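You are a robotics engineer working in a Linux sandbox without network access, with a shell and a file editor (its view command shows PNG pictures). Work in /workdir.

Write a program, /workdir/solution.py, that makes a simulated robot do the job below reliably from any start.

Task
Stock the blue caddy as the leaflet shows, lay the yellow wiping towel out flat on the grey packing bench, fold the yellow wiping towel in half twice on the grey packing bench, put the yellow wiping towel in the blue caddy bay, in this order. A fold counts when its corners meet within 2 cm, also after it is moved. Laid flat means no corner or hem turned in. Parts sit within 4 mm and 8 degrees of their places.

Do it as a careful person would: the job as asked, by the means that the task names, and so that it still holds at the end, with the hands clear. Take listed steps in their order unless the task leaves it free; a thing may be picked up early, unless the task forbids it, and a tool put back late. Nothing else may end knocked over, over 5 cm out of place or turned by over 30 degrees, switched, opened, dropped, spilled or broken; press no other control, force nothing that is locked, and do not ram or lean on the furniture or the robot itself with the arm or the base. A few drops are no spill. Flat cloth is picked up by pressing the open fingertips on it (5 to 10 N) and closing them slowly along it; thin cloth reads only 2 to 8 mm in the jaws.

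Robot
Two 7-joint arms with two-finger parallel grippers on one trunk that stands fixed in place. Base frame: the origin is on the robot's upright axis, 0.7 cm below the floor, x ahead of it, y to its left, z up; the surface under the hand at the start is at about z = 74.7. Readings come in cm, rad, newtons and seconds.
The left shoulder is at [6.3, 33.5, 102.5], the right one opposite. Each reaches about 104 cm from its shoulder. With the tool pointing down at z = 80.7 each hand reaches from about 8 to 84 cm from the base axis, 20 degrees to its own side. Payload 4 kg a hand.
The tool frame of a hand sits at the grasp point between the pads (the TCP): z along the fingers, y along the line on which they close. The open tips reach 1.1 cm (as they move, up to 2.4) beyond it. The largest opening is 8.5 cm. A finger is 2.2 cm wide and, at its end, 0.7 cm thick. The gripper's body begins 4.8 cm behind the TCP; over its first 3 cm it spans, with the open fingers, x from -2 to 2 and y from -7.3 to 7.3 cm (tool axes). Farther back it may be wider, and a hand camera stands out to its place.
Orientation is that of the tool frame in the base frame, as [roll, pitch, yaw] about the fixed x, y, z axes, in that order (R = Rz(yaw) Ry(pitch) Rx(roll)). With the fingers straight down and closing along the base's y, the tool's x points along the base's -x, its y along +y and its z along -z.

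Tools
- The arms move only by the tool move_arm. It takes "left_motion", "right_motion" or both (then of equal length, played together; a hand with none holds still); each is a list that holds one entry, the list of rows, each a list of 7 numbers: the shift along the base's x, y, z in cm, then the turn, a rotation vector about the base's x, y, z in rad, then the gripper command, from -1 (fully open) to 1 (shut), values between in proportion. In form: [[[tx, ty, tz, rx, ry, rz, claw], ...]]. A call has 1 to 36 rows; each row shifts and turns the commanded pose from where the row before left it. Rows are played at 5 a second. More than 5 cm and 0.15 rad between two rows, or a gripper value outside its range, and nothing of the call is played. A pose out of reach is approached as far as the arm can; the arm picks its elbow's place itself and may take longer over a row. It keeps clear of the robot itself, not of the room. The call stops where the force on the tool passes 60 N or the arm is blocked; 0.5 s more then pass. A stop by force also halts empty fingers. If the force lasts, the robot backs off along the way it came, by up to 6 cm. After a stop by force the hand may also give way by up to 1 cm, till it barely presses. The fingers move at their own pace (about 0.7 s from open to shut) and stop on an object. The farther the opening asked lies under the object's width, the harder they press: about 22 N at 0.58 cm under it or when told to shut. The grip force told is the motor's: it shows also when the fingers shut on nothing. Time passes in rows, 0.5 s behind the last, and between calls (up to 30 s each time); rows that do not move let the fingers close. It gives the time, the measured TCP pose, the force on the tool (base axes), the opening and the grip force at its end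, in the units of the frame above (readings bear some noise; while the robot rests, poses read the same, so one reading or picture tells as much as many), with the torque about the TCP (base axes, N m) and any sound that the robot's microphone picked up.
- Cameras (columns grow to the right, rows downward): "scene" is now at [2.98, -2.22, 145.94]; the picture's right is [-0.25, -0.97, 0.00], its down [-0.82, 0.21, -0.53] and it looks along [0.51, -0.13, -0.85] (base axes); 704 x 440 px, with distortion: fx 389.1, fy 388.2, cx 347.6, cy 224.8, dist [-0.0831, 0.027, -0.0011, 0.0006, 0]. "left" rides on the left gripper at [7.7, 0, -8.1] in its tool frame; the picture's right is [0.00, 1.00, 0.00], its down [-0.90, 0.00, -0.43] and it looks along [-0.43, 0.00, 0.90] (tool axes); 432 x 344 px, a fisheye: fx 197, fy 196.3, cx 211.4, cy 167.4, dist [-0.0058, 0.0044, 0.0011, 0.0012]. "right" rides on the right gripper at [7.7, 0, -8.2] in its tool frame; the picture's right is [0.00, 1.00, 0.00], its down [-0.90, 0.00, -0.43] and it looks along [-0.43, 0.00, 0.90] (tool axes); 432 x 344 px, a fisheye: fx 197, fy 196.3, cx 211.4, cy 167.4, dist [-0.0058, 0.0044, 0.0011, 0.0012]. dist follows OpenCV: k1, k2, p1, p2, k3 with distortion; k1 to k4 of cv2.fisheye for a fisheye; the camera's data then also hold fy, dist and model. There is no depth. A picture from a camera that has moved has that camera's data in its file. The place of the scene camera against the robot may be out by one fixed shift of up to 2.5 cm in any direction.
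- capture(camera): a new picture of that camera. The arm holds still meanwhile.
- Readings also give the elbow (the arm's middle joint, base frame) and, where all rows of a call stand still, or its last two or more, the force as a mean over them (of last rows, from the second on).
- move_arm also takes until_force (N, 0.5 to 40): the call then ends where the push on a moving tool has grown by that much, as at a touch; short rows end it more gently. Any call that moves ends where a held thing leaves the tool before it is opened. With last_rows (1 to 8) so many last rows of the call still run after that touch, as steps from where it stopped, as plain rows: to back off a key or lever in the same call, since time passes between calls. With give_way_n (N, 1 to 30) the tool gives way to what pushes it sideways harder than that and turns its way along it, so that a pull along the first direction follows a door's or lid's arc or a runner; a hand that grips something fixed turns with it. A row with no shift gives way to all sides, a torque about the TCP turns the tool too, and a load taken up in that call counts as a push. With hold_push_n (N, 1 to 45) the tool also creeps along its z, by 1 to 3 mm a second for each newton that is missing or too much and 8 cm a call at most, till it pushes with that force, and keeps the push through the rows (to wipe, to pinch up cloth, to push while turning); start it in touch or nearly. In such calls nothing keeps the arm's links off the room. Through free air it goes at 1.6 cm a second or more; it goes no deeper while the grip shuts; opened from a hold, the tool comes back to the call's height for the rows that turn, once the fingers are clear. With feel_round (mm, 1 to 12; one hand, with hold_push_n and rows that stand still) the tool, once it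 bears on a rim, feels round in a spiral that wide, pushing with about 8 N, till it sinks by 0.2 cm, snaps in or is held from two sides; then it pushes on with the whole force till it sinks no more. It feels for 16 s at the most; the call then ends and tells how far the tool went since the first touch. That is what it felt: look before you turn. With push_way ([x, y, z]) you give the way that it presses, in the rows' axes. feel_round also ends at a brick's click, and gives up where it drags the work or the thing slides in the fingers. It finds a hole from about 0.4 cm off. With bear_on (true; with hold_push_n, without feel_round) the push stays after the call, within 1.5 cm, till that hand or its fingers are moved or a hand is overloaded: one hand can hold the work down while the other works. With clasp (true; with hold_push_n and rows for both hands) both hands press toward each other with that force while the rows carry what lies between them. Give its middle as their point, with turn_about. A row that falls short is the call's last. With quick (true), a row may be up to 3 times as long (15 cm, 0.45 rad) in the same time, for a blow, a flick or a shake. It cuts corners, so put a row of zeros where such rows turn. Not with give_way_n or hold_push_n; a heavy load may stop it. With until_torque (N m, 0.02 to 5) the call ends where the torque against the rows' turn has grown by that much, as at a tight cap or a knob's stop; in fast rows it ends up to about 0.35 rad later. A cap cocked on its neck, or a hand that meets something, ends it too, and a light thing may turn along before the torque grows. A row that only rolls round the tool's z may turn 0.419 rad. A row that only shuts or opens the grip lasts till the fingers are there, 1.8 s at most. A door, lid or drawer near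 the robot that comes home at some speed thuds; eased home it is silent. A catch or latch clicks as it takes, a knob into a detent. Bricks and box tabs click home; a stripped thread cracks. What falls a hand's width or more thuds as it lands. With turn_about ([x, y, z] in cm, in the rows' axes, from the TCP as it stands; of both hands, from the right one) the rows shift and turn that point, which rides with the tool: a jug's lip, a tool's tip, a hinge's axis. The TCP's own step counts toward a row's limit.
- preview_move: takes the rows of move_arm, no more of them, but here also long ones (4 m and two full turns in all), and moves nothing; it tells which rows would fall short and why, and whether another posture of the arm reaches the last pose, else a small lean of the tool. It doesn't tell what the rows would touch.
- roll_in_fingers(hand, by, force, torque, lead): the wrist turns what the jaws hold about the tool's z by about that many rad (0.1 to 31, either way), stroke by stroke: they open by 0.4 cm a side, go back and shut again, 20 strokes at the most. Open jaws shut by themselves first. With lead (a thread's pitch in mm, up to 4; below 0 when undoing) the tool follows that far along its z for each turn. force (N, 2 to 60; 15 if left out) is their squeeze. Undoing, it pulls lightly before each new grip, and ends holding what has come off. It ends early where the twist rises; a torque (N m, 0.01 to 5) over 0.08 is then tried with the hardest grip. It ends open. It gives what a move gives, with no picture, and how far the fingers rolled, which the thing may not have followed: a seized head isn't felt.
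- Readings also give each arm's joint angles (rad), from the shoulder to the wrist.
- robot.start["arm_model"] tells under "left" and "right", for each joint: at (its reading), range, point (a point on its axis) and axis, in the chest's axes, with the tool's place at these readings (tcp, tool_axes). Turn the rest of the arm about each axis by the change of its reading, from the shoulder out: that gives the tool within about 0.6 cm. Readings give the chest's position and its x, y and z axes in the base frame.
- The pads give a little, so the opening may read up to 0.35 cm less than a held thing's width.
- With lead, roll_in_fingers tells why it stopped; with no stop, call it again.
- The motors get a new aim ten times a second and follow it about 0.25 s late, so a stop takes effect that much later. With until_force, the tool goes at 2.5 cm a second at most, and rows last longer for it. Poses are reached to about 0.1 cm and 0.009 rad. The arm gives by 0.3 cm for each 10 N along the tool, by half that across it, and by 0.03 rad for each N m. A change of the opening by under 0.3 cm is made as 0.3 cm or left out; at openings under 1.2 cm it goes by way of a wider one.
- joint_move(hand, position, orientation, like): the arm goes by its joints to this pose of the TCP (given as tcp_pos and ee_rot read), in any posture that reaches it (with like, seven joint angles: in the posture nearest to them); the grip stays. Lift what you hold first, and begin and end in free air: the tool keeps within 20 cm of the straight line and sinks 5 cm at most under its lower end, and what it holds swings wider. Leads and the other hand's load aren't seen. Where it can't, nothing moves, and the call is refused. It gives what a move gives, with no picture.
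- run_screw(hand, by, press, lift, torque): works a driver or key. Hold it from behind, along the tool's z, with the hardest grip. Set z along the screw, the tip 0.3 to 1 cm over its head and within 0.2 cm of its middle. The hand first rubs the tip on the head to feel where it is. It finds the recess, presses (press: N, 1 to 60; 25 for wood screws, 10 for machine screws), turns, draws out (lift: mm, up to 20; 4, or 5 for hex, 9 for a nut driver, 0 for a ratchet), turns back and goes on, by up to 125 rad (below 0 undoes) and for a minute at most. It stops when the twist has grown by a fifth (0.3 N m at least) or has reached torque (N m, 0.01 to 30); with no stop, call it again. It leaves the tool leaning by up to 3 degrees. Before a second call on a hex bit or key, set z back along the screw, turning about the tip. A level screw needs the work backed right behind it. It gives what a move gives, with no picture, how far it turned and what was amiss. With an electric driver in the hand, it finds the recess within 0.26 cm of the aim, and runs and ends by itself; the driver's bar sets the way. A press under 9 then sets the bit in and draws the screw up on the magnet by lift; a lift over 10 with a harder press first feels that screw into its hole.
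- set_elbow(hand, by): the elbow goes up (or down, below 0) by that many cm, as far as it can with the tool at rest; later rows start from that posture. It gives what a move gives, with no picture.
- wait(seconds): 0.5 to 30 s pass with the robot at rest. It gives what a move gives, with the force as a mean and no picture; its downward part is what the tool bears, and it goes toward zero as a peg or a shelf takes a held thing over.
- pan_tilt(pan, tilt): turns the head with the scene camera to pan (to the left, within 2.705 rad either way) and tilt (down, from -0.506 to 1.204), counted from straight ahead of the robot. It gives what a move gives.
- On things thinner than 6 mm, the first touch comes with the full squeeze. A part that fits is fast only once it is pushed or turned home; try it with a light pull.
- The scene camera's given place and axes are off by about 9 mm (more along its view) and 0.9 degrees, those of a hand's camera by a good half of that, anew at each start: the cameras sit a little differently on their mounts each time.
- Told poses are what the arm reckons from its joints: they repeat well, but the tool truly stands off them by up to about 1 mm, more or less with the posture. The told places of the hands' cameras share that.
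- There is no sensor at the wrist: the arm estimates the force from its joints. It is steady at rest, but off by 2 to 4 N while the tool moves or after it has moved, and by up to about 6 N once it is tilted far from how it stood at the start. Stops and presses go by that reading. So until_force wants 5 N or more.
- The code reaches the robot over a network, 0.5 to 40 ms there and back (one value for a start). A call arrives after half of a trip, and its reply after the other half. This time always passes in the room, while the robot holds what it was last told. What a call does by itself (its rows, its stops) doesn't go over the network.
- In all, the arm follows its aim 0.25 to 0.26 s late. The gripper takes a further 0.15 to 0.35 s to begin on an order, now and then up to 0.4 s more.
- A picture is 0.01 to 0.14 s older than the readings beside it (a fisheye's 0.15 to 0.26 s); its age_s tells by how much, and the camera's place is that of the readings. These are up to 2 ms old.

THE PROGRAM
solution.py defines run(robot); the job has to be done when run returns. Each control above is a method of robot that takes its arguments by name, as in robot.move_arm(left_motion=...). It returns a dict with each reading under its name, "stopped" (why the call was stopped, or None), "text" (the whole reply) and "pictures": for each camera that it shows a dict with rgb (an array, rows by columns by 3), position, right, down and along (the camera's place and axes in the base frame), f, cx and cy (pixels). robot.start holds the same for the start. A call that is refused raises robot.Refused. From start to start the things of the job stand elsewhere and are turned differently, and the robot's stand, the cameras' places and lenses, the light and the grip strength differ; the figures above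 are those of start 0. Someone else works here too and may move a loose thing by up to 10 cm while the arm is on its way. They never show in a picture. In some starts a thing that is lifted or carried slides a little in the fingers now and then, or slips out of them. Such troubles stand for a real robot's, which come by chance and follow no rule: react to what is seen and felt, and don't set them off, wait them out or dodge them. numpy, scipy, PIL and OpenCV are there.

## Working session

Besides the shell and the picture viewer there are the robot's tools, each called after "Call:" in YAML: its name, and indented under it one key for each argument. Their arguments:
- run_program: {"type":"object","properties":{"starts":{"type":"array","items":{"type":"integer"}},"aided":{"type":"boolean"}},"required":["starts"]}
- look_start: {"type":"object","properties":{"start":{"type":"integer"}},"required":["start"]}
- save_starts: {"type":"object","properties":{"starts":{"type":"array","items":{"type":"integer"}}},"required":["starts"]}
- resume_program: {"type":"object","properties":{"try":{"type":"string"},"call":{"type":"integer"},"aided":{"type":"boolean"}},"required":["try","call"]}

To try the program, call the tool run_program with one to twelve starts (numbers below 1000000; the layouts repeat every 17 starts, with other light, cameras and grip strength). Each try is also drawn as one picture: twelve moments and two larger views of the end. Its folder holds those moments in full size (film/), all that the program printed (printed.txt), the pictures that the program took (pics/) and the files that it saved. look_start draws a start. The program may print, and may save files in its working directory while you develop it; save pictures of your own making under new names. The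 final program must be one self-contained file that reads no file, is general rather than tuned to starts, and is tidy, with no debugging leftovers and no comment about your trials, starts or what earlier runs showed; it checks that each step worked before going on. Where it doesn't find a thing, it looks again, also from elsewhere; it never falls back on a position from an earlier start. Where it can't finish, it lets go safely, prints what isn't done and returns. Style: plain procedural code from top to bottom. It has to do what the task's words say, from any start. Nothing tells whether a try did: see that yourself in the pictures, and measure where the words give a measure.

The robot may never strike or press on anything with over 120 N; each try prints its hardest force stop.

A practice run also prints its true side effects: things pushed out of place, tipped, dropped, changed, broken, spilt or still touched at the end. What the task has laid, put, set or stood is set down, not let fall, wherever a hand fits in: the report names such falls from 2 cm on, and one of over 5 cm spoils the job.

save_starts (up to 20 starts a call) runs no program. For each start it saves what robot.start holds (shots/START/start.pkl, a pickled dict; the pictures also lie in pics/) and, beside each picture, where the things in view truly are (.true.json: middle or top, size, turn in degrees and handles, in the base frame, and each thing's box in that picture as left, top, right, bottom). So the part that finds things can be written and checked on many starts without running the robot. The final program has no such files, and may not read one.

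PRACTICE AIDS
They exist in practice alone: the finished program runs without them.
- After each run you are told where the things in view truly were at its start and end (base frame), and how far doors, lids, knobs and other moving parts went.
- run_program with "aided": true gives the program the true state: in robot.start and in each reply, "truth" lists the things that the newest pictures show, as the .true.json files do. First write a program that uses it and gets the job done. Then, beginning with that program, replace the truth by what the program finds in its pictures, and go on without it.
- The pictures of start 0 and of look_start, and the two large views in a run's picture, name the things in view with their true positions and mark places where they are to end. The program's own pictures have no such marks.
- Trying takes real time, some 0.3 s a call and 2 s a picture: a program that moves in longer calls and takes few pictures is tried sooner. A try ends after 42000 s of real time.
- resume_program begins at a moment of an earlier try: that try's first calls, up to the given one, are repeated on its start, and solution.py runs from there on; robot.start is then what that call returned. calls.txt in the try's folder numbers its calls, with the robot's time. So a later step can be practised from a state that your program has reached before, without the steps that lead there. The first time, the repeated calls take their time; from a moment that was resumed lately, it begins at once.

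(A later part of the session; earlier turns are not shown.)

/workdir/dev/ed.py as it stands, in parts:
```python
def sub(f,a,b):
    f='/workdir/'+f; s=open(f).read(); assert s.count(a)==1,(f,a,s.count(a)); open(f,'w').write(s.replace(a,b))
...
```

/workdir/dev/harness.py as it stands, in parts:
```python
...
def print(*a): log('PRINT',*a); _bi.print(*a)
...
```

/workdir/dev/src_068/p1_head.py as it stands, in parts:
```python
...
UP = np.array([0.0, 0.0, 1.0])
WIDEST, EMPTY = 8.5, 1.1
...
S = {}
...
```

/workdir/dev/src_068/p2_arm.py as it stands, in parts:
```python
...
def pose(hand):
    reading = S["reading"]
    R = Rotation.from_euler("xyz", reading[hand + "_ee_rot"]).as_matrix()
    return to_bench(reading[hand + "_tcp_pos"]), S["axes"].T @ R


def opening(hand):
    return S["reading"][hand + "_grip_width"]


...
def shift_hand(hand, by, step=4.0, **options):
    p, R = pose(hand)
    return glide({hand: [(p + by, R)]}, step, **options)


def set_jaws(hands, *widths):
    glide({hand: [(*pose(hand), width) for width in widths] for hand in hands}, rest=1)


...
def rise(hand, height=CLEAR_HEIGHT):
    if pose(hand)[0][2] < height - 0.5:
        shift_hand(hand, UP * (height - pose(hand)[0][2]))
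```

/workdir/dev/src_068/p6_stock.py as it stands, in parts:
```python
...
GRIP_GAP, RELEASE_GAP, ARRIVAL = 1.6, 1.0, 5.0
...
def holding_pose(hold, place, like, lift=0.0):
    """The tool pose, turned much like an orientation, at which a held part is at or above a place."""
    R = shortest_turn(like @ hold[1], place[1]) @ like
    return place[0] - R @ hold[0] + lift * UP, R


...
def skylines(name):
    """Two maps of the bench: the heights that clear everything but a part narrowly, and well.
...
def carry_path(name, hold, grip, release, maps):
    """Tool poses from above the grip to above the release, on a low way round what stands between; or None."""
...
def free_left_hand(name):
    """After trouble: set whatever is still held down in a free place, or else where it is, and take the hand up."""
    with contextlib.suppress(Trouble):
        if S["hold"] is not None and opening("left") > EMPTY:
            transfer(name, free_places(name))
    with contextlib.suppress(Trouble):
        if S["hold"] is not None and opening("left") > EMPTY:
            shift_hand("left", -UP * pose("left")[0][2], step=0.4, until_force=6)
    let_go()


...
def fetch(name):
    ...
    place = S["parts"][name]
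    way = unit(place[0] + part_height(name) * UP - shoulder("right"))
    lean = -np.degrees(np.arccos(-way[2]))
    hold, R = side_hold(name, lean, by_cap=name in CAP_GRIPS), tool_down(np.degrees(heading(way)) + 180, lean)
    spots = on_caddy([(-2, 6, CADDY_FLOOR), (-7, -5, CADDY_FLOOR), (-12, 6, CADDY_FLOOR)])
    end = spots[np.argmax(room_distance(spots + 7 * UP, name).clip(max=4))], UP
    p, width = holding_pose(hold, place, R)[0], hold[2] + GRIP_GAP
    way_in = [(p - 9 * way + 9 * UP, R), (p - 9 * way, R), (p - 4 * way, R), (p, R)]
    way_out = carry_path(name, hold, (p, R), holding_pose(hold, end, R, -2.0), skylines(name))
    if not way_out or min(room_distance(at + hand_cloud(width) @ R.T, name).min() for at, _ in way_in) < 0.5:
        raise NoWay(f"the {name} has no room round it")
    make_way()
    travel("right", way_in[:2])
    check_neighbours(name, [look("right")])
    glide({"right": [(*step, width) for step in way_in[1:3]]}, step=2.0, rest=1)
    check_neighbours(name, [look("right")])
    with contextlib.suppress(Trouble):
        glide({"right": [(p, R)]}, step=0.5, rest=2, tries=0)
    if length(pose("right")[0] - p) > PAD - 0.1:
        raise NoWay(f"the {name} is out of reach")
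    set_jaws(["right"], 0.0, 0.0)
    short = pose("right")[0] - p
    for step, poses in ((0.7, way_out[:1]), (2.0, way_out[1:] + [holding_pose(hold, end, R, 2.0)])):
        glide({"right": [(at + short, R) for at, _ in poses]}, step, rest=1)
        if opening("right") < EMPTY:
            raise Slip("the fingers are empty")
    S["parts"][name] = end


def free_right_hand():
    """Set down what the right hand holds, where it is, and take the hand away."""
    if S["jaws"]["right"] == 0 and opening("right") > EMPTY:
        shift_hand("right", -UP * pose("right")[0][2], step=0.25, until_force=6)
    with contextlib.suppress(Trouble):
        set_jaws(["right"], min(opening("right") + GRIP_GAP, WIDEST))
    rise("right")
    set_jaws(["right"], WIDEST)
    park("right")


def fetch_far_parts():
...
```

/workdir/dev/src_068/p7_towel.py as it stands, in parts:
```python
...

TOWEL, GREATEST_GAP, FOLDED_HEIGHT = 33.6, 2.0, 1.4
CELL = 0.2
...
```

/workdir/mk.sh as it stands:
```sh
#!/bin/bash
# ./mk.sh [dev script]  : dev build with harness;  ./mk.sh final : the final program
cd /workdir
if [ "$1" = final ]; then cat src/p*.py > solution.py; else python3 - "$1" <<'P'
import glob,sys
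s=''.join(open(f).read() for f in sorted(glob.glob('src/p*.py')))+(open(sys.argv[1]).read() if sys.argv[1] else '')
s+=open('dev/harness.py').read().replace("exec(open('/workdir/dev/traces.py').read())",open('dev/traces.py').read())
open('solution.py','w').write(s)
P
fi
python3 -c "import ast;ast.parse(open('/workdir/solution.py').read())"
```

```bash
cd /workdir && cat dev/d23.py; grep -v "pic" runs/067_start30/log.txt | tail -32 | cut -c1-220; cat dev/traces.py
```

```text
def dev_run(robot):
    begin(robot); find_bearings(); survey(); mark()
    for name in ('soda bottle','water bottle'):
        log('RES',name,S['parts'][name][0],true_part(name))
        foot, height = S["parts"][name][0], part_height(name) - 0.5
        way = unit(foot + height * UP - shoulder("right"))
        R = tool_down(np.degrees(heading(way)) + 180, -np.degrees(np.arccos(-way[2])))
        grip = foot + height * UP - 1.3 * way
        travel('left',[(vec(-22,15,30),tool_down(150))])
        travel('right',[(grip-12*way+6*UP,R),(grip-12*way,R)])
        glide({'right':[(grip-12*way,R,4.5),(grip-4*way,R)]},step=2.0,rest=1)
        for k in range(3):
            d=(grip-pose('right')[0])@S['axes'].T/8; r=turn_of(R@pose('right')[1].T)@S['axes'].T/8
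            command('move_arm',right_motion=[[[*d.tolist(),*r.tolist(),1-9/8.5]]*8+[[0]*6+[1-9/8.5]]*2])
            log('RES short',(grip-pose('right')[0])@R,turn_of(R.T@pose('right')[1]),joint_angles('right'))
        look('right'); look('scene')
        command('move_arm',right_motion=[[[0]*6+[1]]*3]); log('RES w',opening('right'),(grip-pose('right')[0])@R); S['jaws']['right']=0.0
        if opening('right')<1.5: return
        p,R=pose('right'); spot=free_places(name)[0][0]; end=p+spot-foot
        glide({'right':[(p+1.5*UP-way,R),(p+6*UP-4*way,R),(end+6*UP,R),(end+2*UP,R)]},step=1.5,rest=1)
        look('scene'); log('RES held',true_part(name))
        glide({'right':[(end-UP,R)]},step=.25,until_force=6)
        set_jaws(['right'],5.0); rise('right'); S['parts'][name]=spot,UP
        look('scene'); log('RES put',spot,true_part(name))
RES short [-0. 0.04 -0.01] [-0. 0. -0.] [ 0.29 1.3 0.01 1.07 0. -0.63 -0.01]
#44 move_ t95 r [20.88 13.12 11.31] R(-130,-80,0) F [-1 -3 -3] w 4.52 q3 0.01 ey -27.22 
RES short [ 0. 0.04 -0. ] [-0. 0. -0.] [ 0.29 1.3 0.01 1.07 0. -0.63 -0.01]
#45 move_ t97 r [20.92 13.12 11.31] R(-129,-80,0) F [-1 -3 -2] w 4.52 q3 0.00 ey -27.46 
RES short [-0. 0.01 -0.03] [ 0. -0. -0.] [ 0.29 1.3 0. 1.07 0.02 -0.62 -0.02]
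#48 move_ t99 r [20.9 13.13 11.32] R(-129,-80,0) F [ 0 -3 -2] w 2.40 q3 0.00 ey -27.46 
RES w 2.40 [-0.01 0.03 -0.02]
#49 move_ t106 r [-4.7 -2.98 13.67] R(-129,-80,0) F [ 0 -3 -4] w 2.40 q3 -0.04 ey -26.73 
RES held ([-3.99 -2. 8.1 ] 1 -30.00)
#51 move_ t110 r [-4.73 -2.91 11.82] R(-129,-80,0) F [ 0 -3 -3] w 2.40 q3 -0.04 ey -25.61 {until_force:6}
#52 move_ t111 r [-4.78 -2.95 11.83] R(-129,-80,-0) F [-1 -3 -3] w 5.00 q3 -0.04 ey -25.61 
#53 move_ t112 r [-4.83 -2.97 21.03] R(-129,-80,-0) F [-1 -3 -3] w 4.96 q3 -0.05 ey -31.61 
RES put [-3.96 -2.01 0.5 ] ([-4.05 -1.92 6.3 ] 0 -30.00)
RES water bottle [33.4 18.45 0.27] ([33.24 18.56 6.8 ] 0 10.00)
#55 move_ t113 l [-22.01 15.1 30.02] R(-210,-0,0) F [-1 -1 1] w 8.52 q3 0.00 ey 5.54 
#56 move_ t116 r [24.49 8.72 21.09] R(-133,-81,-0) F [-1 -2 -3] w 4.96 q3 0.00 ey -31.15 
#57 move_ t119 r [29.77 14.66 13.87] R(-133,-82,0) F [-1 -2 -3] w 4.48 q3 0.02 ey -28.04 
#58 move_ t121 r [32.19 17.22 13.5 ] R(-133,-82,-0) F [-1 -2 -3] w 4.48 q3 -0.03 ey -28.16 
!! NOTE 58 right hand out of reach, approached as far as the arm can: row 8 (row 8: joint 4 at its end (1 is at the shoulder); short by 0.4 cm and 0.0 rad)
RES short [-0.07 0.04 0.45] [-0. 0. 0.] [ 0.23 1.68 -0.03 0.07 0.13 -0.04 -0.1 ]
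#59 move_ t124 r [32.17 17.22 13.37] R(-133,-82,-0) F [-1 -3 -4] w 4.48 q3 -0.03 ey -28.14 
RES short [0.07 0.07 0.44] [-0. -0. 0.] [ 0.23 1.69 -0.03 0.06 0.14 -0.04 -0.11]
#60 move_ t127 r [32.21 17.23 13.46] R(-133,-82,-0) F [-1 -3 -3] w 4.48 q3 0.00 ey -28.09 
RES short [-0.03 0.04 0.42] [-0. -0. 0.] [ 0.23 1.7 0. 0.04 0.13 -0.02 -0.13]
#63 move_ t129 r [32.21 17.23 13.47] R(-133,-82,-0) F [-1 -3 -3] w 2.40 q3 0.00 ey -28.09 
RES w 2.40 [-0.04 0.04 0.42]
#64 move_ t136 r [24.85 -7.27 15.15] R(-133,-82,-0) F [-1 -3 -5] w 2.40 q3 0.02 ey -37.57 
RES held ([25.94 -6. 8.5 ] 1 10.00)
#66 move_ t138 r [24.87 -7.18 13.49] R(-133,-82,-0) F [ 0 -3 -2] w 2.40 q3 0.02 ey -37.13 {until_force:6}
#67 move_ t140 r [24.79 -7.21 13.47] R(-133,-82,-0) F [ 0 -3 -3] w 5.00 q3 0.02 ey -37.18 
#68 move_ t141 r [24.78 -7.23 20.97] R(-133,-82,-0) F [-1 -3 -4] w 5.00 q3 0.00 ey -39.24 
RES put [26.02 -6.1 0. ] ([25.89 -5.91 6.8 ] 0 10.00)
for _n,_a in (('search_part',1),('measure_frame',0),('aim_head',0),('pick_up',1),('insert',1),('is_seated',1),('transfer',1)): _trace(_n,_a)
for _n in ('stock_part','survey','fetch'): _trace(_n,1,True)
_rc=refit_caddy
def refit_caddy(v):
    r=_rc(v); log(' = caddy',r,S['caddy']); return r
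_mb=measure_bench
def measure_bench(v): _mb(v); log('BENCH',S['wall'],S['front'],S['back'],S['stand'])
_fp=fit_part
def fit_part(*a,**k): _D['fit']=r=_fp(*a,**k); return r
_ch=check_hold
def check_hold(name,*a):
    hold=S['hold']; r=_ch(name,*a); p,R=pose('left'); t=true_part(name); new=S['hold']
    log('HOLD',name[:5],r,'dfoot',R@(new[0]-hold[0]),'dax',(R@(new[1]-hold[1]))[:2],*(['Terr',t[0]-p-R@(new[0]+new[1]*part_height(name)/2),t[1]] if t else []),'w',opening('left'),'pic',_D['pic']-1); return r
_pt=plan_transfer
def plan_transfer(name,ends):
    t=_time.process_time(); r=_pt(name,ends); log('PLAN',name[:5],S['parts'].get(name),'true',true_part(name),'hold',r[0],'to',r[1],r[2][1][1],r[2][-2][1],'%.0fs'%(_time.process_time()-t)); return r
_is=is_seated
def is_seated(name):
    _D['fit']=None; r=_is(name); t=true_part(name); f=_D['fit']
    if f: log('SEAT',name[:5],r,f[0]-seat(name),f[1][:2],f[2],*(['T',t[0]-seat(name)-UP*part_height(name)/2,t[1]] if t else []))
    return r
def mark(): pass
def tw(tag=''):
    t={t['name']:t for t in _D.get('last_truth') or []}.get('yellow wiping towel')
    if t:
        c=to_bench(t['own_corners']); d=length((c[:,None]-c)[...,:2]); g=d.max() if d.max()<20 else min(max(d[0,1],d[2,3]),max(d[0,3],d[1,2]))
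        log('TW',tag,_D['pic'],' '.join('(%.1f %.1f %.1f)'%tuple(q) for q in c),'open',t['lies_open'],'top %.1f'%(t['top_z']-S['origin'][2]),'GAP %.1f'%g if g<8 and tag=='see' else '')
_carry=carry
def carry(*a,**k):
    _carry(*a,**k)
    if _D.get('film'): look('scene'); tw('carry')
_st=see_towel
def see_towel(*a,**k): r=_st(*a,**k); tw('see'); log('QUAD',area(r),' '.join('(%.1f %.1f)'%tuple(q[:2]) for q in four_corners(r))); return r
for _n in ('mark','trail','spread','turn_over','fold_first','fold_second','stow'): _trace(_n,0,True)
_trace('plan_pinch',0)
_pinch=pinch
def pinch(*a,**k):
    try: return _pinch(*a,**k)
    finally:
        if _D.get('film'):
            for h in S['pinched']: look(h)
            tw('pinch')
def tc():
    look('scene'); tw('tc'); return np.array([to_bench(q)*[1,1,0] for q in _D['truth']['yellow wiping towel']['own_corners']])
def prep(robot):
    begin(robot); find_caddy(); park("right"); measure_frame(); park("left"); aim_head()
    S.update(wall=32.6,front=-20.4,back=39.2,stand=vec(-.5,21.2,0),stocked=list(HOLES),parts={n:(seat(n),UP) for n in HOLES})
    choose_site(); log('SITE',S['site'],S['heaps'])
_co=corners_of
def corners_of(o): r=_co(o); log('TIPS',' '.join('%.0f(%.0f %.0f %.0f°)'%(a,*p[:2],np.degrees(heading(w))) for a,p,w in r)); return r
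_sw=sweep
def sweep(hands,push,width,*a):
    _sw(hands,push,width,*a)
    if not width: log('RES pinch',*[x for h in hands for x in (h[0],opening(h))])
def res(tag,yaw=0):
    if 'yellow wiping towel' not in _D['truth']: return
    c=to_bench(_D['truth']['yellow wiping towel']['own_corners'])
    if tag=='f1':
        i=np.argsort(c[:,0]); n,f=i[:2],i[2:]
        hems=[(a,b) for a in f for b in n if (a-b)%2]
        if len(hems)!=2: log('RES f1 ??',c); _D['order']=[0,1,2,3]; return
        lo,up=sorted(hems,key=lambda h:c[h[0],2]+c[h[1],2]); _D['order']=[lo[0],up[0],up[1],lo[1]]; c=c[_D['order']]
        log('RES f1 far (%.1f %.1f) near (%.1f %.1f)'%(*(c[1]-c[0])[:2],*(c[2]-c[3])[:2]))
    else:
        c=c[_D['order']]@facing(yaw); log('RES',tag,*[a+'('+' '.join('%.1f'%v for v in (c[1:,k]-c[0,k] if k<2 else c[3:,2]))+')' for k,a in enumerate('xyz')],'GAP %.1f'%length((c[:,None]-c)[...,:2]).max())
_isf=is_folded
def is_folded(o,times,*a,**k):
    r=_isf(o,times,*a,**k)
    if times==1 and r: res('f1')
    if not r: log('RES notfolded',times)
    return r
_cg=corner_gap
def corner_gap(o,deg):
    r=_cg(o,deg); log('CLOSE',_D['pic'])
    if 'order' in _D and 'yellow wiping towel' in _D['truth']: res('%s%d est%.1f'%('B' if deg else 'b',_D['pic'],r),deg)
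    else: log('RES est%.1f'%r)
    return r
for _n in ('unfold','do_towel'): _trace(_n,0,True)
def pop():
    import fcntl
    with open('/workdir/dev/queue.txt','r+') as f:
        fcntl.flock(f,fcntl.LOCK_EX); L=f.read().strip().split('\n'); f.seek(0); f.truncate(); f.write('\n'.join(L[1:]))
    log('RES',L[0]); return L[0]
```

```bash
cd /workdir && grep -v " pic " runs/068_start164/log.txt | awk '/#18[0-9] /,/#196 /' | head -40 | cut -c1-240; grep "^RES [bBf]" runs/068_start16[3578]/log.txt runs/066_*/log.txt | cut -c10-120
```

```text
#180 move_ t353 l [-4.19 -1.79 21.04] R(-120,8,0) F [2 1 2] w 8.51 q3 0.84 ey 1.29 
#182 move_ t356 l [-4.14 -1.72 17.34] R(-120,8,0) F [1 0 2] w 8.51 q3 0.80 ey 0.13 {until_force:10}
#184 move_ t357 l [-4.13 -1.51 17.37] R(-120,8,0) F [-1 -1 1] w 6.44 q3 0.80 ey 0.22 
#185 move_ t361 l [-4.05 -1.53 10.98] R(-120,8,-0) F [1 1 1] w 6.44 q3 0.72 ey -1.68 {until_force:10}
#186 move_ t362 l [-4.18 -1.52 10.98] R(-120,8,-0) F [0 0 0] w 6.44 q3 0.72 ey -1.48 
#187 move_ t364 l [-4.15 -1.53 11.01] R(-120,8,0) F [ 0 -1 1] w 4.65 q3 0.72 ey -1.48 
#188 move_ t365 l [-4.18 -1.48 13.03] R(-120,8,0) F [ 0 2 -2] w 4.65 q3 0.76 ey -1.23 
= pick_up water bottle -> None [0.3s]
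#189 move_ t368 l [ 5.13 7.56 15.65] R(-120,8,0) F [-1 1 0] w 3.63 q3 0.75 ey 2.66 
!! NOTE 189 stopped in row 11 (left hand): the held thing left the tool; the commanded pose is now the measured one
!! TROUBLE in transfer the fingers lost their hold
PRINT water bottle: the fingers lost their hold; looking again
PLAN water None true ([-4.19 -1.64 7.34] 0 22.00) hold ([ 1.32 0. 10.23] [-0.14 0. -0.99] 4.80) to ([-4.16 -1.99 0.5 ] [0. 0. 1.]) R(-120,8,0) R(-120,8,-0) 1s
#190 move_ t371 l [-0.39 0.52 15.88] R(-121,10,2) F [1 0 2] w 0.00 q3 0.72 ey 1.44 
!! NOTE 190 stopped in row 11 (left hand): the force on the tool passed its limit at 69 N (the readings are from after the stop); the commanded pose is now the measured one
!! TROUBLE in transfer a move was stopped: stopped in row 11 (left hand): the force on the tool passed its limit at 69 N (the readings are from after the stop); the commanded pose is now the measured one
#191 move_ t372 l [-0.35 0.66 16.01] R(-121,10,2) F [2 0 1] w 0.99 q3 0.72 ey 1.56 
#192 move_ t374 l [-0.38 0.65 18.95] R(-121,10,2) F [1 1 0] w 0.99 q3 0.74 ey 2.27 
#193 move_ t375 l [-0.38 0.67 21.03] R(-121,10,2) F [2 1 0] w 0.99 q3 0.75 ey 2.85 
#194 move_ t377 l [-0.36 0.68 21.02] R(-121,10,2) F [2 2 0] w 8.51 q3 0.75 ey 2.85 
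>> survey (water bottle) at call 194
#195 move_ t382 l [16.02 3.93 24.05] R(-260,10,0) F [-1 0 1] w 8.51 q3 0.27 ey 4.77 
#197 move_ t384 l [-6.02 4.01 24.05] R(-270,10,-0) F [0 0 1] w 8.51 q3 0.19 ey 9.54 
#199 move_ t387 l [-11.99 7.99 22.93] R(-225,0,-0) F [0 0 1] w 8.51 q3 0.31 ey 14.03 
= caddy True [-0.16 -0.02 -0. ]
#201 move_ t389 l [-15.41 18.55 20.99] R(-260,-5,0) F [0 0 1] w 8.51 q3 0.48 ey 15.84 
#203 move_ t392 l [-15.4 19.56 21. ] R(-180,0,0) F [0 0 1] w 8.51 q3 0.45 ey 15.84 
#205 move_ t394 l [-1.79 19.48 20.97] R(-180,0,0) F [-1 1 1] w 8.51 q3 0.38 ey 13.63 
#207 move_ t396 l [11.68 19.48 21.01] R(-180,-10,-0) F [1 0 1] w 8.51 q3 0.34 ey 13.34 
#209 move_ t398 l [25.36 19.48 21.1 ] R(-180,-25,-0) F [0 0 2] w 8.51 q3 0.28 ey 14.02 
#211 move_ t400 l [25.27 15.55 20.93] R(-210,-25,0) F [2 0 1] w 8.51 q3 0.00 ey 19.31 
#213 move_ t403 l [ 7.96 18.43 21.09] R(-260,-5,0) F [1 0 1] w 8.51 q3 -0.11 ey 20.11 
= search_part grease tub -> ([ 4.02 25. 0.43] [ 0.01 -0.01 1. ] 0.37 0.07) [0.9s]
= search_part soda bottle -> ([20.39 26.08 0.05] [ 0. -0.02 1. ] 0.55 0.04) [1.1s]
= search_part minus adapter -> ([-15.2 29.79 0.06] [ 0.01 -0. 1. ] 0.37 0.07) [0.9s]
= search_part plus adapter -> ([-11.99 24.8 0.66] [0.02 0. 1. ] 0.26 0.07) [0.9s]
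= search_part plus adapter -> ([-11.04 23.33 2.88] [-0.47 0.88 -0.03] 0.01 0.08) [1.2s]
= search_part plus adapter -> ([-12.01 24.71 0.67] [0.02 0.02 1. ] 0.26 0.07) [0.7s]
= search_part plus adapter -> ([-12.25 24.81 0.69] [ 0.08 -0. 1. ] 0.27 0.07) [0.7s]
= search_part fuse tube -> ([-3.92 24.76 0.47] [0. 0.01 1. ] 0.52 0.06) [0.7s]
start163/log.txt:RES f1 far (-0.1 0.8) near (0.1 0.4)
start163/log.txt:RES b100 est1.5 x(0.0 0.7 -0.4) y(1.0 0.8 0.6) z(2.2) GAP 1.2
start163/log.txt:RES B104 est2.0 x(0.2 0.6 -0.8) y(0.6 0.2 -0.2) z(2.6) GAP 1.5
start163/log.txt:RES B107 est2.0 x(0.1 0.6 -0.7) y(0.6 0.1 -0.2) z(2.6) GAP 1.3
start163/log.txt:RES B110 est0.8 x(0.2 0.7 0.1) y(0.6 0.2 -0.6) z(2.6) GAP 1.1
start165/log.txt:RES f1 far (1.0 0.3) near (0.6 0.5)
start165/log.txt:RES b92 est1.7 x(0.8 0.8 -0.6) y(0.4 -0.1 -0.2) z(2.2) GAP 1.6
start165/log.txt:RES B96 est3.9 x(0.2 0.5 -3.3) y(0.7 0.3 1.1) z(2.2) GAP 3.9
start165/log.txt:RES B99 est3.9 x(0.2 0.5 -3.3) y(0.7 0.3 1.1) z(2.2) GAP 3.9
start165/log.txt:RES B102 est3.7 x(0.2 0.5 -2.7) y(0.7 0.3 1.4) z(2.5) GAP 3.3
start165/log.txt:RES B105 est3.8 x(0.2 0.5 -2.7) y(0.7 0.3 1.4) z(2.5) GAP 3.3
start165/log.txt:RES B108 est2.9 x(0.2 0.6 -2.3) y(0.7 0.4 1.4) z(2.5) GAP 3.0
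start165/log.txt:RES B111 est2.8 x(0.2 0.7 -1.3) y(0.7 0.4 1.6) z(2.3) GAP 2.3
start165/log.txt:RES f1 far (0.2 0.6) near (0.4 0.2)
start165/log.txt:RES b156 est1.4 x(0.2 0.5 -0.8) y(0.6 0.3 -0.2) z(2.1) GAP 1.4
start165/log.txt:RES B160 est2.1 x(0.2 0.6 -1.6) y(0.6 0.1 -0.4) z(2.6) GAP 2.3
start165/log.txt:RES B163 est1.8 x(0.2 1.2 0.0) y(0.6 -0.2 -1.3) z(2.6) GAP 1.9
start165/log.txt:RES B166 est2.0 x(0.6 1.7 1.0) y(0.4 -0.6 -1.6) z(2.6) GAP 2.1
start167/log.txt:RES f1 far (0.1 0.3) near (0.2 0.3)
start167/log.txt:RES b95 est1.5 x(0.2 0.6 -0.6) y(0.2 0.1 -0.2) z(2.1) GAP 1.3
start167/log.txt:RES B99 est1.6 x(0.2 0.8 -0.7) y(0.2 -0.2 -0.8) z(2.6) GAP 1.6
start167/log.txt:RES B102 est1.2 x(0.2 0.9 -0.0) y(0.2 -0.2 -1.0) z(2.6) GAP 1.2
start168/log.txt:RES f1 far (0.4 0.6) near (0.6 0.8)
start168/log.txt:RES b91 est1.6 x(0.4 1.4 0.0) y(0.7 0.5 -0.2) z(2.3) GAP 1.6
start168/log.txt:RES B95 est1.8 x(0.4 1.1 -0.6) y(0.6 0.1 -0.2) z(2.7) GAP 1.7
start168/log.txt:RES B98 est1.3 x(0.5 1.5 0.4) y(0.5 0.0 -0.3) z(2.7) GAP 1.5grep: runs/066_*/log.txt: No such file or directory
```

```bash
cd /workdir && cat > /tmp/e.py <<'E'
exec(open('/workdir/dev/ed.py').read())
f='src/p6_stock.py'
sub(f,'''    """After trouble: set whatever is still held down in a free place, or else where it is, and take the hand up."""
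''','''    """After trouble: set whatever is still held down in a free place, or else where it is, and take the hand up."""
    with contextlib.suppress(Trouble):
        if S["hold"] is not None:
            set_jaws(["left"], 0.0, 0.0, 0.0, 0.0)  # fingers that have lost a part may still be closing
''')
sub(f,'''    way_out = carry_path(name, hold, (p, R), holding_pose(hold, end, R, -2.0), skylines(name))
''','''    drawn_back = p - 2 * way + 0.4 * UP, R  # a stretched arm cannot lift
    way_out = carry_path(name, hold, drawn_back, holding_pose(hold, end, R, -2.0), skylines(name))
''')
sub(f,'''((0.7, way_out[:1]), (2.0,''','''((0.5, [drawn_back, way_out[0]]), (2.0,''')
sub(f,'''        set_jaws(["right"], min(opening("right") + GRIP_GAP, WIDEST))
    rise("right")
''','''        set_jaws(["right"], min(opening("right") + GRIP_GAP, WIDEST))
    with contextlib.suppress(Trouble):
        shift_hand("right", -3 * pose("right")[1][:, 2], step=1.0)
    with contextlib.suppress(Trouble):
        rise("right")
''')
sub('src/p7_towel.py','33.6, 2.0, 1.4','33.6, 1.9, 1.4')
E
python3 /tmp/e.py; awk 'length>120' src/*.py; cat runs/0[56]*/log.txt | grep -E "^RES [bB][0-9]+ est" | sed -E 's/.*est([0-9.]+).*GAP ([0-9.]+)/\1 \2/' | python3 -c "
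import sys,numpy as np
a=np.array([list(map(float,l.split())) for l in sys.stdin]); print(len(a))
for lo,hi in((0,1.25),(1.25,1.45),(1.45,1.65),(1.65,1.75),(1.75,1.85),(1.85,1.95),(1.95,2.05),(2.05,2.3)):
    s=a[(a[:,0]>lo)&(a[:,0]<=hi),1]; print(lo,hi,len(s),np.sort(s)[-8:], (s>2.0).mean().round(2))
"
```

```text
181
0 1.25 18 [1.2 1.2 1.2 1.4 1.4 1.8 2.6 3.1] 0.11
1.25 1.45 9 [1.2 1.3 1.3 1.3 1.4 1.5 1.5 1.7] 0.0
1.45 1.65 26 [1.7 1.7 1.7 1.7 1.8 1.8 1.9 2.6] 0.04
1.65 1.75 12 [1.6 1.6 1.7 1.7 1.7 1.8 1.8 2.5] 0.08
1.75 1.85 21 [1.8 1.8 1.8 1.9 1.9 1.9 1.9 2. ] 0.0
1.85 1.95 10 [1.8 1.8 1.8 1.9 1.9 1.9 2.  2. ] 0.0
1.95 2.05 15 [2.  2.1 2.1 2.1 2.2 2.3 2.4 2.8] 0.47
2.05 2.3 18 [2.1 2.2 2.2 2.3 2.3 2.3 2.4 2.4] 0.78
```

```bash
cd /workdir && grep -E "^RES [bB][0-9]+ est" runs/0[56]*/log.txt | python3 -c "
import sys,re
for l in sys.stdin:
    e,g=map(float,re.search(r'est([0-9.]+).*GAP ([0-9.]+)',l).groups())
    if e<1.95 and g>2.0: print(l.strip())
"; ./mk.sh ""; df -h /workdir | tail -1
```

```text
runs/060_start116/log.txt:RES B96 est1.5 x(1.3 2.6 2.1) y(0.2 -0.4 -1.1) z(2.2) GAP 2.6
runs/060_start116/log.txt:RES B99 est0.8 x(1.5 2.9 2.7) y(0.2 -0.5 -1.4) z(2.0) GAP 3.1
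runs/060_start121/log.txt:RES B146 est1.0 x(1.3 2.6 1.7) y(0.1 -0.5 -1.0) z(2.6) GAP 2.6
runs/063_start143/log.txt:RES b122 est0.0 x(0.7 1.1 -1.4) y(0.7 0.5 -0.3) z(3.8) GAP 2.6
runs/063_start143/log.txt:RES B126 est1.7 x(0.4 0.8 -1.7) y(0.6 0.2 -0.4) z(4.2) GAP 2.5
runs/063_start143/log.txt:RES B129 est0.0 x(0.4 0.9 -1.4) y(0.6 0.3 -0.2) z(4.2) GAP 2.3
/dev/vda        252G  9.5G   72G  12% /
```

Call:
run_program:
  starts: [30,47,64,149]
  aided: true

```text
start 30: the program ran to its end; ended at 1264 s after 565 calls; force stops 0; side effects: none; picture: runs/069_start30/film.png
truly, at the start (base frame, cm): soda wash bottle middle [96.1, -5.8, 80.2], turned -30.0 degrees; top-up water bottle middle [108.2, -8.5, 81.2], turned 10.0 degrees; terminal grease tub middle [87.0, 13.5, 77.6], turned -123.0 degrees; bulb hydrometer middle [82.8, 7.2, 82.1], turned -123.0 degrees; spare fuse tube middle [80.3, 17.9, 78.3], turned -123.0 degrees; plus post adapter middle [65.5, 21.2, 76.8], turned 120.0 degrees; minus post adapter middle [72.0, 28.2, 76.8], turned 151.0 degrees; terminal brush middle [69.5, 16.0, 79.2], turned -123.0 degrees; yellow wiping towel middle [56.3, -27.7, 76.3], its own corners [[52.8, -29.9, 74.7], [48.5, -21.1, 74.7], [58.1, -18.6, 76.7], [57.3, -42.6, 74.7]], 30% lying open; grey packing bench top [66.0, -47.4, 74.4], turned -123.0 degrees; blue caddy bay top [65.6, -2.7, 74.9], turned -123.0 degrees; supplies stand middle [81.6, 12.5, 75.4], turned -123.0 degrees; blue work t-shirt middle [38.9, -55.1, 78.5], its own corners (two of the hem, then the upper outer ends) [[50.0, -46.2, 74.6], [40.4, -56.2, 74.5], [37.3, -43.8, 74.7], [49.3, -53.6, 74.5]], the middle of its top edge [30.5, -66.3, 75.3], 13% lying open; blue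 call-out caddy middle [70.2, -5.7, 76.2], turned -123.0 degrees
truly, at the end (base frame, cm): soda wash bottle middle [79.6, -15.2, 80.7], turned -31.0 degrees; top-up water bottle middle [85.3, -6.7, 81.7], turned 10.0 degrees; terminal grease tub middle [76.9, -19.7, 77.6], turned -138.0 degrees; bulb hydrometer middle [82.3, -11.2, 82.1], turned -124.0 degrees; spare fuse tube middle [72.1, -16.6, 78.3], turned -134.0 degrees; plus post adapter middle [80.7, -3.5, 77.3], turned 120.0 degrees; minus post adapter middle [77.8, -7.7, 77.3], turned 106.0 degrees; terminal brush middle [74.9, -12.1, 79.2], turned -124.0 degrees; yellow wiping towel middle [64.8, -2.4, 76.1], its own corners [[65.9, -13.0, 75.2], [65.4, -13.9, 75.8], [64.1, -14.2, 76.7], [63.7, -13.2, 78.1]], 26% lying open; grey packing bench top [66.0, -47.4, 74.4], turned -123.0 degrees; blue caddy bay top [65.6, -2.7, 74.9], turned -123.0 degrees; supplies stand middle [81.6, 12.5, 75.4], turned -123.0 degrees; blue call-out caddy middle [70.2, -5.7, 76.2], turned -123.0 degrees; blue work t-shirt middle [38.9, -55.0, 78.5], its own corners (two of the hem, then the upper outer ends) [[50.2, -46.6, 74.6], [40.4, -56.2, 74.6], [37.2, -43.7, 74.7], [49.3, -53.6, 74.5]], the middle of its top edge [30.5, -66.3, 75.3], 13% lying open
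water bottle: a move was stopped: stopped in row 15 (right hand): the arm was blocked; the commanded pose is now the measured one; looking again
The caddy is stocked, and the towel lies folded in its bay.

start 47: the program ran to its end; ended at 2883 s after 1150 calls; force stops 0; side effects: none; picture: runs/069_start47/film.png
truly, at the start (base frame, cm): soda wash bottle middle [96.1, -5.8, 80.5], turned -30.0 degrees; top-up water bottle middle [108.2, -8.5, 81.5], turned 10.0 degrees; terminal grease tub middle [87.0, 13.5, 77.9], turned -123.0 degrees; bulb hydrometer middle [82.8, 7.2, 82.4], turned -123.0 degrees; spare fuse tube middle [80.3, 17.9, 78.6], turned -123.0 degrees; plus post adapter middle [65.5, 21.2, 77.1], turned 120.0 degrees; minus post adapter middle [72.0, 28.2, 77.1], turned 151.0 degrees; terminal brush middle [69.5, 16.0, 79.5], turned -123.0 degrees; yellow wiping towel middle [56.3, -27.7, 76.6], its own corners [[52.8, -29.9, 75.0], [48.5, -21.1, 75.0], [58.1, -18.6, 77.0], [57.3, -42.6, 75.0]], 30% lying open; grey packing bench top [66.0, -47.4, 74.7], turned -123.0 degrees; blue caddy bay top [65.6, -2.7, 75.2], turned -123.0 degrees; blue work t-shirt middle [38.9, -55.1, 78.8], its own corners (two of the hem, then the upper outer ends) [[50.0, -46.2, 74.9], [40.4, -56.2, 74.9], [37.3, -43.8, 75.0], [49.3, -53.6, 74.8]], the middle of its top edge [30.5, -66.3, 75.6], 13% lying open; supplies stand middle [81.6, 12.5, 75.7], turned -123.0 degrees; blue call-out caddy middle [70.2, -5.7, 76.5], turned -123.0 degrees
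truly, at the end (base frame, cm): soda wash bottle middle [79.9, -14.8, 81.0], turned -30.0 degrees; top-up water bottle middle [85.5, -6.1, 82.0], turned 12.0 degrees; terminal grease tub middle [77.0, -19.1, 77.9], turned -124.0 degrees; bulb hydrometer middle [82.5, -10.6, 82.4], turned -123.0 degrees; spare fuse tube middle [72.4, -16.1, 78.6], turned -180.0 degrees; terminal brush middle [75.3, -11.6, 79.5], turned -124.0 degrees; yellow wiping towel middle [53.5, -28.9, 75.0], its own corners [[58.2, -52.0, 75.3], [30.4, -33.7, 75.4], [50.0, -6.1, 75.0], [76.8, -24.1, 75.1]], 99% lying open; grey packing bench top [66.0, -47.4, 74.7], turned -123.0 degrees; blue caddy bay top [65.9, -2.2, 75.2], turned -123.0 degrees; blue call-out caddy middle [70.4, -5.2, 76.5], turned -123.0 degrees; blue work t-shirt middle [38.9, -55.0, 78.8], its own corners (two of the hem, then the upper outer ends) [[48.8, -45.3, 74.9], [40.4, -56.2, 74.9], [37.1, -43.6, 74.8], [49.3, -53.6, 74.8]], the middle of its top edge [30.5, -66.3, 75.6], 13% lying open
water bottle: a hand fell short; looking again
water bottle: a hand fell short; looking again
towel: it does not lie evenly folded in the bay; beginning anew
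towel: its second fold is not even; beginning anew
towel: the right hand did not get the towel; looking again
towel: the right hand did not get the towel; looking again
towel: the right hand did not get the towel; looking again
towel: the right hand did not get the towel; looking again
towel: the right hand did not get the towel; looking again
towel: a hand fell short; looking again
CRASH RuntimeError('dev limit')

start 64: the program ran to its end; ended at 1935 s after 840 calls; force stops 0; side effects: none; picture: runs/069_start64/film.png
truly, at the start (base frame, cm): soda wash bottle middle [96.1, -5.8, 80.2], turned -30.0 degrees; top-up water bottle middle [108.2, -8.5, 81.2], turned 10.0 degrees; terminal grease tub middle [87.0, 13.5, 77.6], turned -123.0 degrees; bulb hydrometer middle [82.8, 7.2, 82.1], turned -123.0 degrees; spare fuse tube middle [80.3, 17.9, 78.3], turned -123.0 degrees; plus post adapter middle [65.5, 21.2, 76.8], turned 120.0 degrees; minus post adapter middle [72.0, 28.2, 76.8], turned 151.0 degrees; terminal brush middle [69.5, 16.0, 79.2], turned -123.0 degrees; yellow wiping towel middle [56.3, -27.7, 76.3], its own corners [[52.8, -29.9, 74.7], [48.5, -21.1, 74.7], [58.1, -18.6, 76.7], [57.3, -42.6, 74.7]], 30% lying open; grey packing bench top [66.0, -47.4, 74.4], turned -123.0 degrees; blue caddy bay top [65.6, -2.7, 74.9], turned -123.0 degrees; blue work t-shirt middle [38.9, -55.1, 78.5], its own corners (two of the hem, then the upper outer ends) [[50.0, -46.2, 74.6], [40.4, -56.2, 74.5], [37.3, -43.8, 74.7], [49.3, -53.6, 74.5]], the middle of its top edge [30.5, -66.3, 75.3], 13% lying open; blue call-out caddy middle [70.2, -5.7, 76.2], turned -123.0 degrees
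truly, at the end (base frame, cm): soda wash bottle middle [79.8, -15.1, 80.7], turned -30.0 degrees; top-up water bottle middle [85.4, -6.5, 81.7], turned 12.0 degrees; terminal grease tub middle [76.7, -19.6, 77.6], turned -159.0 degrees; bulb hydrometer middle [82.3, -11.1, 82.1], turned -124.0 degrees; spare fuse tube middle [72.2, -16.6, 78.3], turned -136.0 degrees; plus post adapter middle [80.8, -3.6, 77.3], turned 121.0 degrees; minus post adapter middle [78.1, -7.7, 77.3], turned 121.0 degrees; terminal brush middle [75.1, -12.3, 79.2], turned 120.0 degrees; yellow wiping towel middle [65.6, -2.4, 76.1], its own corners [[67.7, -14.3, 76.5], [67.4, -13.6, 75.9], [67.1, -12.8, 75.2], [67.5, -12.8, 77.0]], 26% lying open; grey packing bench top [66.0, -47.4, 74.4], turned -123.0 degrees; blue caddy bay top [65.6, -2.7, 74.9], turned -123.0 degrees; supplies stand middle [81.5, 12.4, 75.4], turned -123.0 degrees; blue call-out caddy middle [70.2, -5.7, 76.2], turned -123.0 degrees; blue work t-shirt middle [38.8, -55.0, 78.4], its own corners (two of the hem, then the upper outer ends) [[50.1, -45.8, 74.6], [40.4, -56.2, 74.6], [37.1, -43.6, 74.5], [49.3, -53.6, 74.5]], the middle of its top edge [30.5, -66.3, 75.3], 13% lying open
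water bottle: a hand fell short; looking again
water bottle: a hand fell short; looking again
grease tub: the fingers lost their hold; looking again
brush: the brush does not go into its hole; looking again
The caddy is stocked, and the towel lies folded in its bay.

start 149: the program ran to its end; ended at 1960 s after 764 calls; force stops 0; side effects: none; picture: runs/069_start149/film.png
truly, at the start (base frame, cm): soda wash bottle middle [96.1, -5.8, 80.0], turned -30.0 degrees; top-up water bottle middle [108.2, -8.5, 81.0], turned 10.0 degrees; terminal grease tub middle [87.0, 13.5, 77.4], turned -123.0 degrees; bulb hydrometer middle [82.8, 7.2, 81.9], turned -123.0 degrees; spare fuse tube middle [80.3, 17.9, 78.1], turned -123.0 degrees; plus post adapter middle [65.5, 21.2, 76.6], turned 120.0 degrees; minus post adapter middle [72.0, 28.2, 76.6], turned 151.0 degrees; terminal brush middle [69.5, 16.0, 79.0], turned -123.0 degrees; yellow wiping towel middle [56.3, -27.7, 76.1], its own corners [[52.8, -29.9, 74.5], [48.5, -21.1, 74.5], [58.1, -18.6, 76.5], [57.3, -42.5, 74.5]], 30% lying open; grey packing bench top [66.0, -47.4, 74.2], turned -123.0 degrees; blue caddy bay top [65.6, -2.7, 74.7], turned -123.0 degrees; blue work t-shirt middle [39.0, -55.1, 78.3], its own corners (two of the hem, then the upper outer ends) [[50.1, -46.2, 74.4], [40.4, -56.1, 74.4], [37.3, -43.7, 74.5], [49.3, -53.6, 74.3]], the middle of its top edge [30.6, -66.3, 75.1], 13% lying open; blue call-out caddy middle [70.2, -5.7, 76.0], turned -123.0 degrees
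truly, at the end (base frame, cm): soda wash bottle middle [80.5, -13.3, 80.5], turned -30.0 degrees; top-up water bottle middle [86.0, -4.9, 81.5], turned 11.0 degrees; terminal grease tub middle [77.5, -17.7, 77.4], turned -125.0 degrees; bulb hydrometer middle [83.0, -9.2, 81.9], turned -123.0 degrees; spare fuse tube middle [72.9, -14.8, 78.1], turned -138.0 degrees; plus post adapter middle [81.3, -1.7, 77.1], turned 121.0 degrees; minus post adapter middle [78.6, -5.9, 77.1], turned 121.0 degrees; terminal brush middle [75.6, -10.3, 79.0], turned -123.0 degrees; yellow wiping towel middle [66.7, 0.1, 76.0], its own corners [[69.1, -10.3, 75.5], [69.0, -9.8, 75.0], [69.5, -10.9, 76.8], [68.7, -11.9, 76.7]], 27% lying open; grey packing bench top [66.0, -47.4, 74.2], turned -123.0 degrees; blue caddy bay top [66.2, -1.0, 74.7], turned -123.0 degrees; blue call-out caddy middle [70.8, -4.0, 76.0], turned -123.0 degrees; supplies stand middle [81.6, 12.6, 75.2], turned -123.0 degrees; blue work t-shirt middle [38.9, -55.1, 78.3], its own corners (two of the hem, then the upper outer ends) [[49.3, -45.1, 74.5], [40.4, -56.1, 74.4], [37.3, -43.7, 74.4], [49.3, -53.6, 74.3]], the middle of its top edge [30.6, -66.3, 75.1], 13% lying open
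water bottle: a hand fell short; looking again
water bottle: a move was stopped: stopped in row 15 (right hand): the arm was blocked; the commanded pose is now the measured one; looking again
towel: a hand fell short; looking again
towel: its second fold is not even; beginning anew
The caddy is stocked, and the towel lies folded in its bay.
```

```bash
cd /workdir && for s in 30 47 64 149; do echo == $s; grep -E "^RES [bBf]" runs/069_start$s/log.txt; done; for s in 30 47; do grep -v " pic " runs/069_start$s/log.txt | awk '/>> fetch water/,/>> stock_part/' | grep -E "^   #[0-9]+ move_ t[0-9]+ r|NOTE|TROUBLE|>>" | cut -c1-170 | head -24; done
```

```text
== 30
RES f1 far (0.6 0.2) near (0.4 0.4)
RES b114 est2.1 x(0.5 2.0 -0.4) y(0.3 -0.1 -0.4) z(3.4) GAP 2.5
RES b117 est1.9 x(0.6 2.0 -0.3) y(0.2 -0.3 -0.4) z(3.4) GAP 2.3
RES b120 est1.7 x(0.6 2.0 -0.2) y(0.2 -0.6 -0.2) z(3.4) GAP 2.2
RES B124 est2.2 x(0.3 1.1 -1.1) y(0.1 -0.5 -0.9) z(3.9) GAP 2.2
RES B127 est1.8 x(0.8 1.7 -0.2) y(0.1 -0.8 -1.1) z(3.8) GAP 2.0
RES B130 est1.6 x(1.0 2.0 1.4) y(0.1 -0.8 -1.7) z(3.8) GAP 2.2
== 47
RES f1 far (0.5 0.6) near (0.4 0.6)
RES b124 est2.0 x(0.5 0.9 -1.1) y(0.6 1.1 0.1) z(2.3) GAP 2.1
RES b127 est1.5 x(0.5 0.9 -0.9) y(0.6 1.0 0.8) z(2.3) GAP 1.8
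RES f1 far (0.5 0.2) near (0.3 0.9)
RES b160 est2.3 x(0.3 0.8 -1.2) y(0.2 0.8 -0.8) z(3.6) GAP 2.6
RES b163 est2.4 x(0.3 0.9 -1.3) y(0.3 0.8 -0.5) z(3.2) GAP 2.6
RES b166 est3.3 x(0.3 0.9 -2.7) y(0.1 0.7 0.6) z(3.2) GAP 3.6
RES b169 est3.2 x(0.3 1.1 -2.0) y(0.1 0.3 1.5) z(3.2) GAP 3.4
RES b172 est2.9 x(0.4 1.1 -1.8) y(0.1 0.3 1.9) z(2.6) GAP 3.4
== 64
RES f1 far (0.7 0.9) near (1.0 1.8)
RES b177 est2.1 x(0.9 1.8 -0.1) y(0.8 1.5 0.3) z(2.1) GAP 2.3
RES b180 est2.1 x(0.9 1.9 0.2) y(0.7 1.5 0.1) z(2.1) GAP 2.4
RES b183 est1.8 x(1.1 2.2 0.5) y(0.5 1.0 0.2) z(2.1) GAP 2.4
RES B187 est1.9 x(0.6 0.9 -0.8) y(0.7 1.4 0.3) z(2.6) GAP 2.0
RES B190 est1.4 x(0.5 0.9 -0.2) y(0.7 1.3 0.3) z(2.6) GAP 1.6
== 149
RES f1 far (0.5 0.5) near (0.6 0.7)
RES b116 est2.7 x(0.5 2.1 0.7) y(0.5 -0.7 -1.7) z(2.0) GAP 2.2
RES b119 est2.6 x(0.6 2.1 0.9) y(0.5 -0.7 -1.7) z(2.0) GAP 2.2
RES b122 est2.5 x(0.6 2.2 0.8) y(0.5 -0.7 -1.6) z(2.0) GAP 2.3
RES b125 est2.5 x(0.7 1.8 0.3) y(0.4 -1.3 -1.7) z(2.0) GAP 2.2
RES b128 est2.5 x(0.8 1.8 0.4) y(0.2 -1.5 -1.8) z(2.0) GAP 2.4
RES f1 far (1.1 0.6) near (1.0 1.5)
RES b151 est1.5 x(1.1 2.3 0.5) y(0.6 1.0 1.2) z(1.7) GAP 2.5
RES B155 est1.7 x(0.1 1.6 -0.1) y(0.3 0.9 1.2) z(2.3) GAP 1.8
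RES B158 est1.3 x(0.4 1.9 0.6) y(0.4 0.9 1.0) z(2.5) GAP 2.1
>> fetch water bottle at call 70
!! NOTE 76 right hand out of reach, approached as far as the arm can: row 9 (row 9: joint 4 at its end (1 is at the shoulder); short by 0.3 cm and 0.0 rad)
!! NOTE 78 stopped in row 15 (right hand): the arm was blocked; the commanded pose is now the measured one
!! TROUBLE in fetch a move was stopped: stopped in row 15 (right hand): the arm was blocked; the commanded pose is now the measured one
>> survey (water bottle) at call 84
>> fetch water bottle at call 102
>> stock_part hydrometer at call 117
>> fetch water bottle at call 55
!! NOTE 61 right hand out of reach, approached as far as the arm can: row 10 (row 10: joint 4 at its end (1 is at the shoulder); short by 0.5 cm and 0.0 rad)
!! TROUBLE in fetch a hand fell short
>> survey (water bottle) at call 69
>> fetch water bottle at call 87
!! TROUBLE in fetch a hand fell short
>> survey (water bottle) at call 101
>> fetch water bottle at call 119
>> stock_part hydrometer at call 134
```

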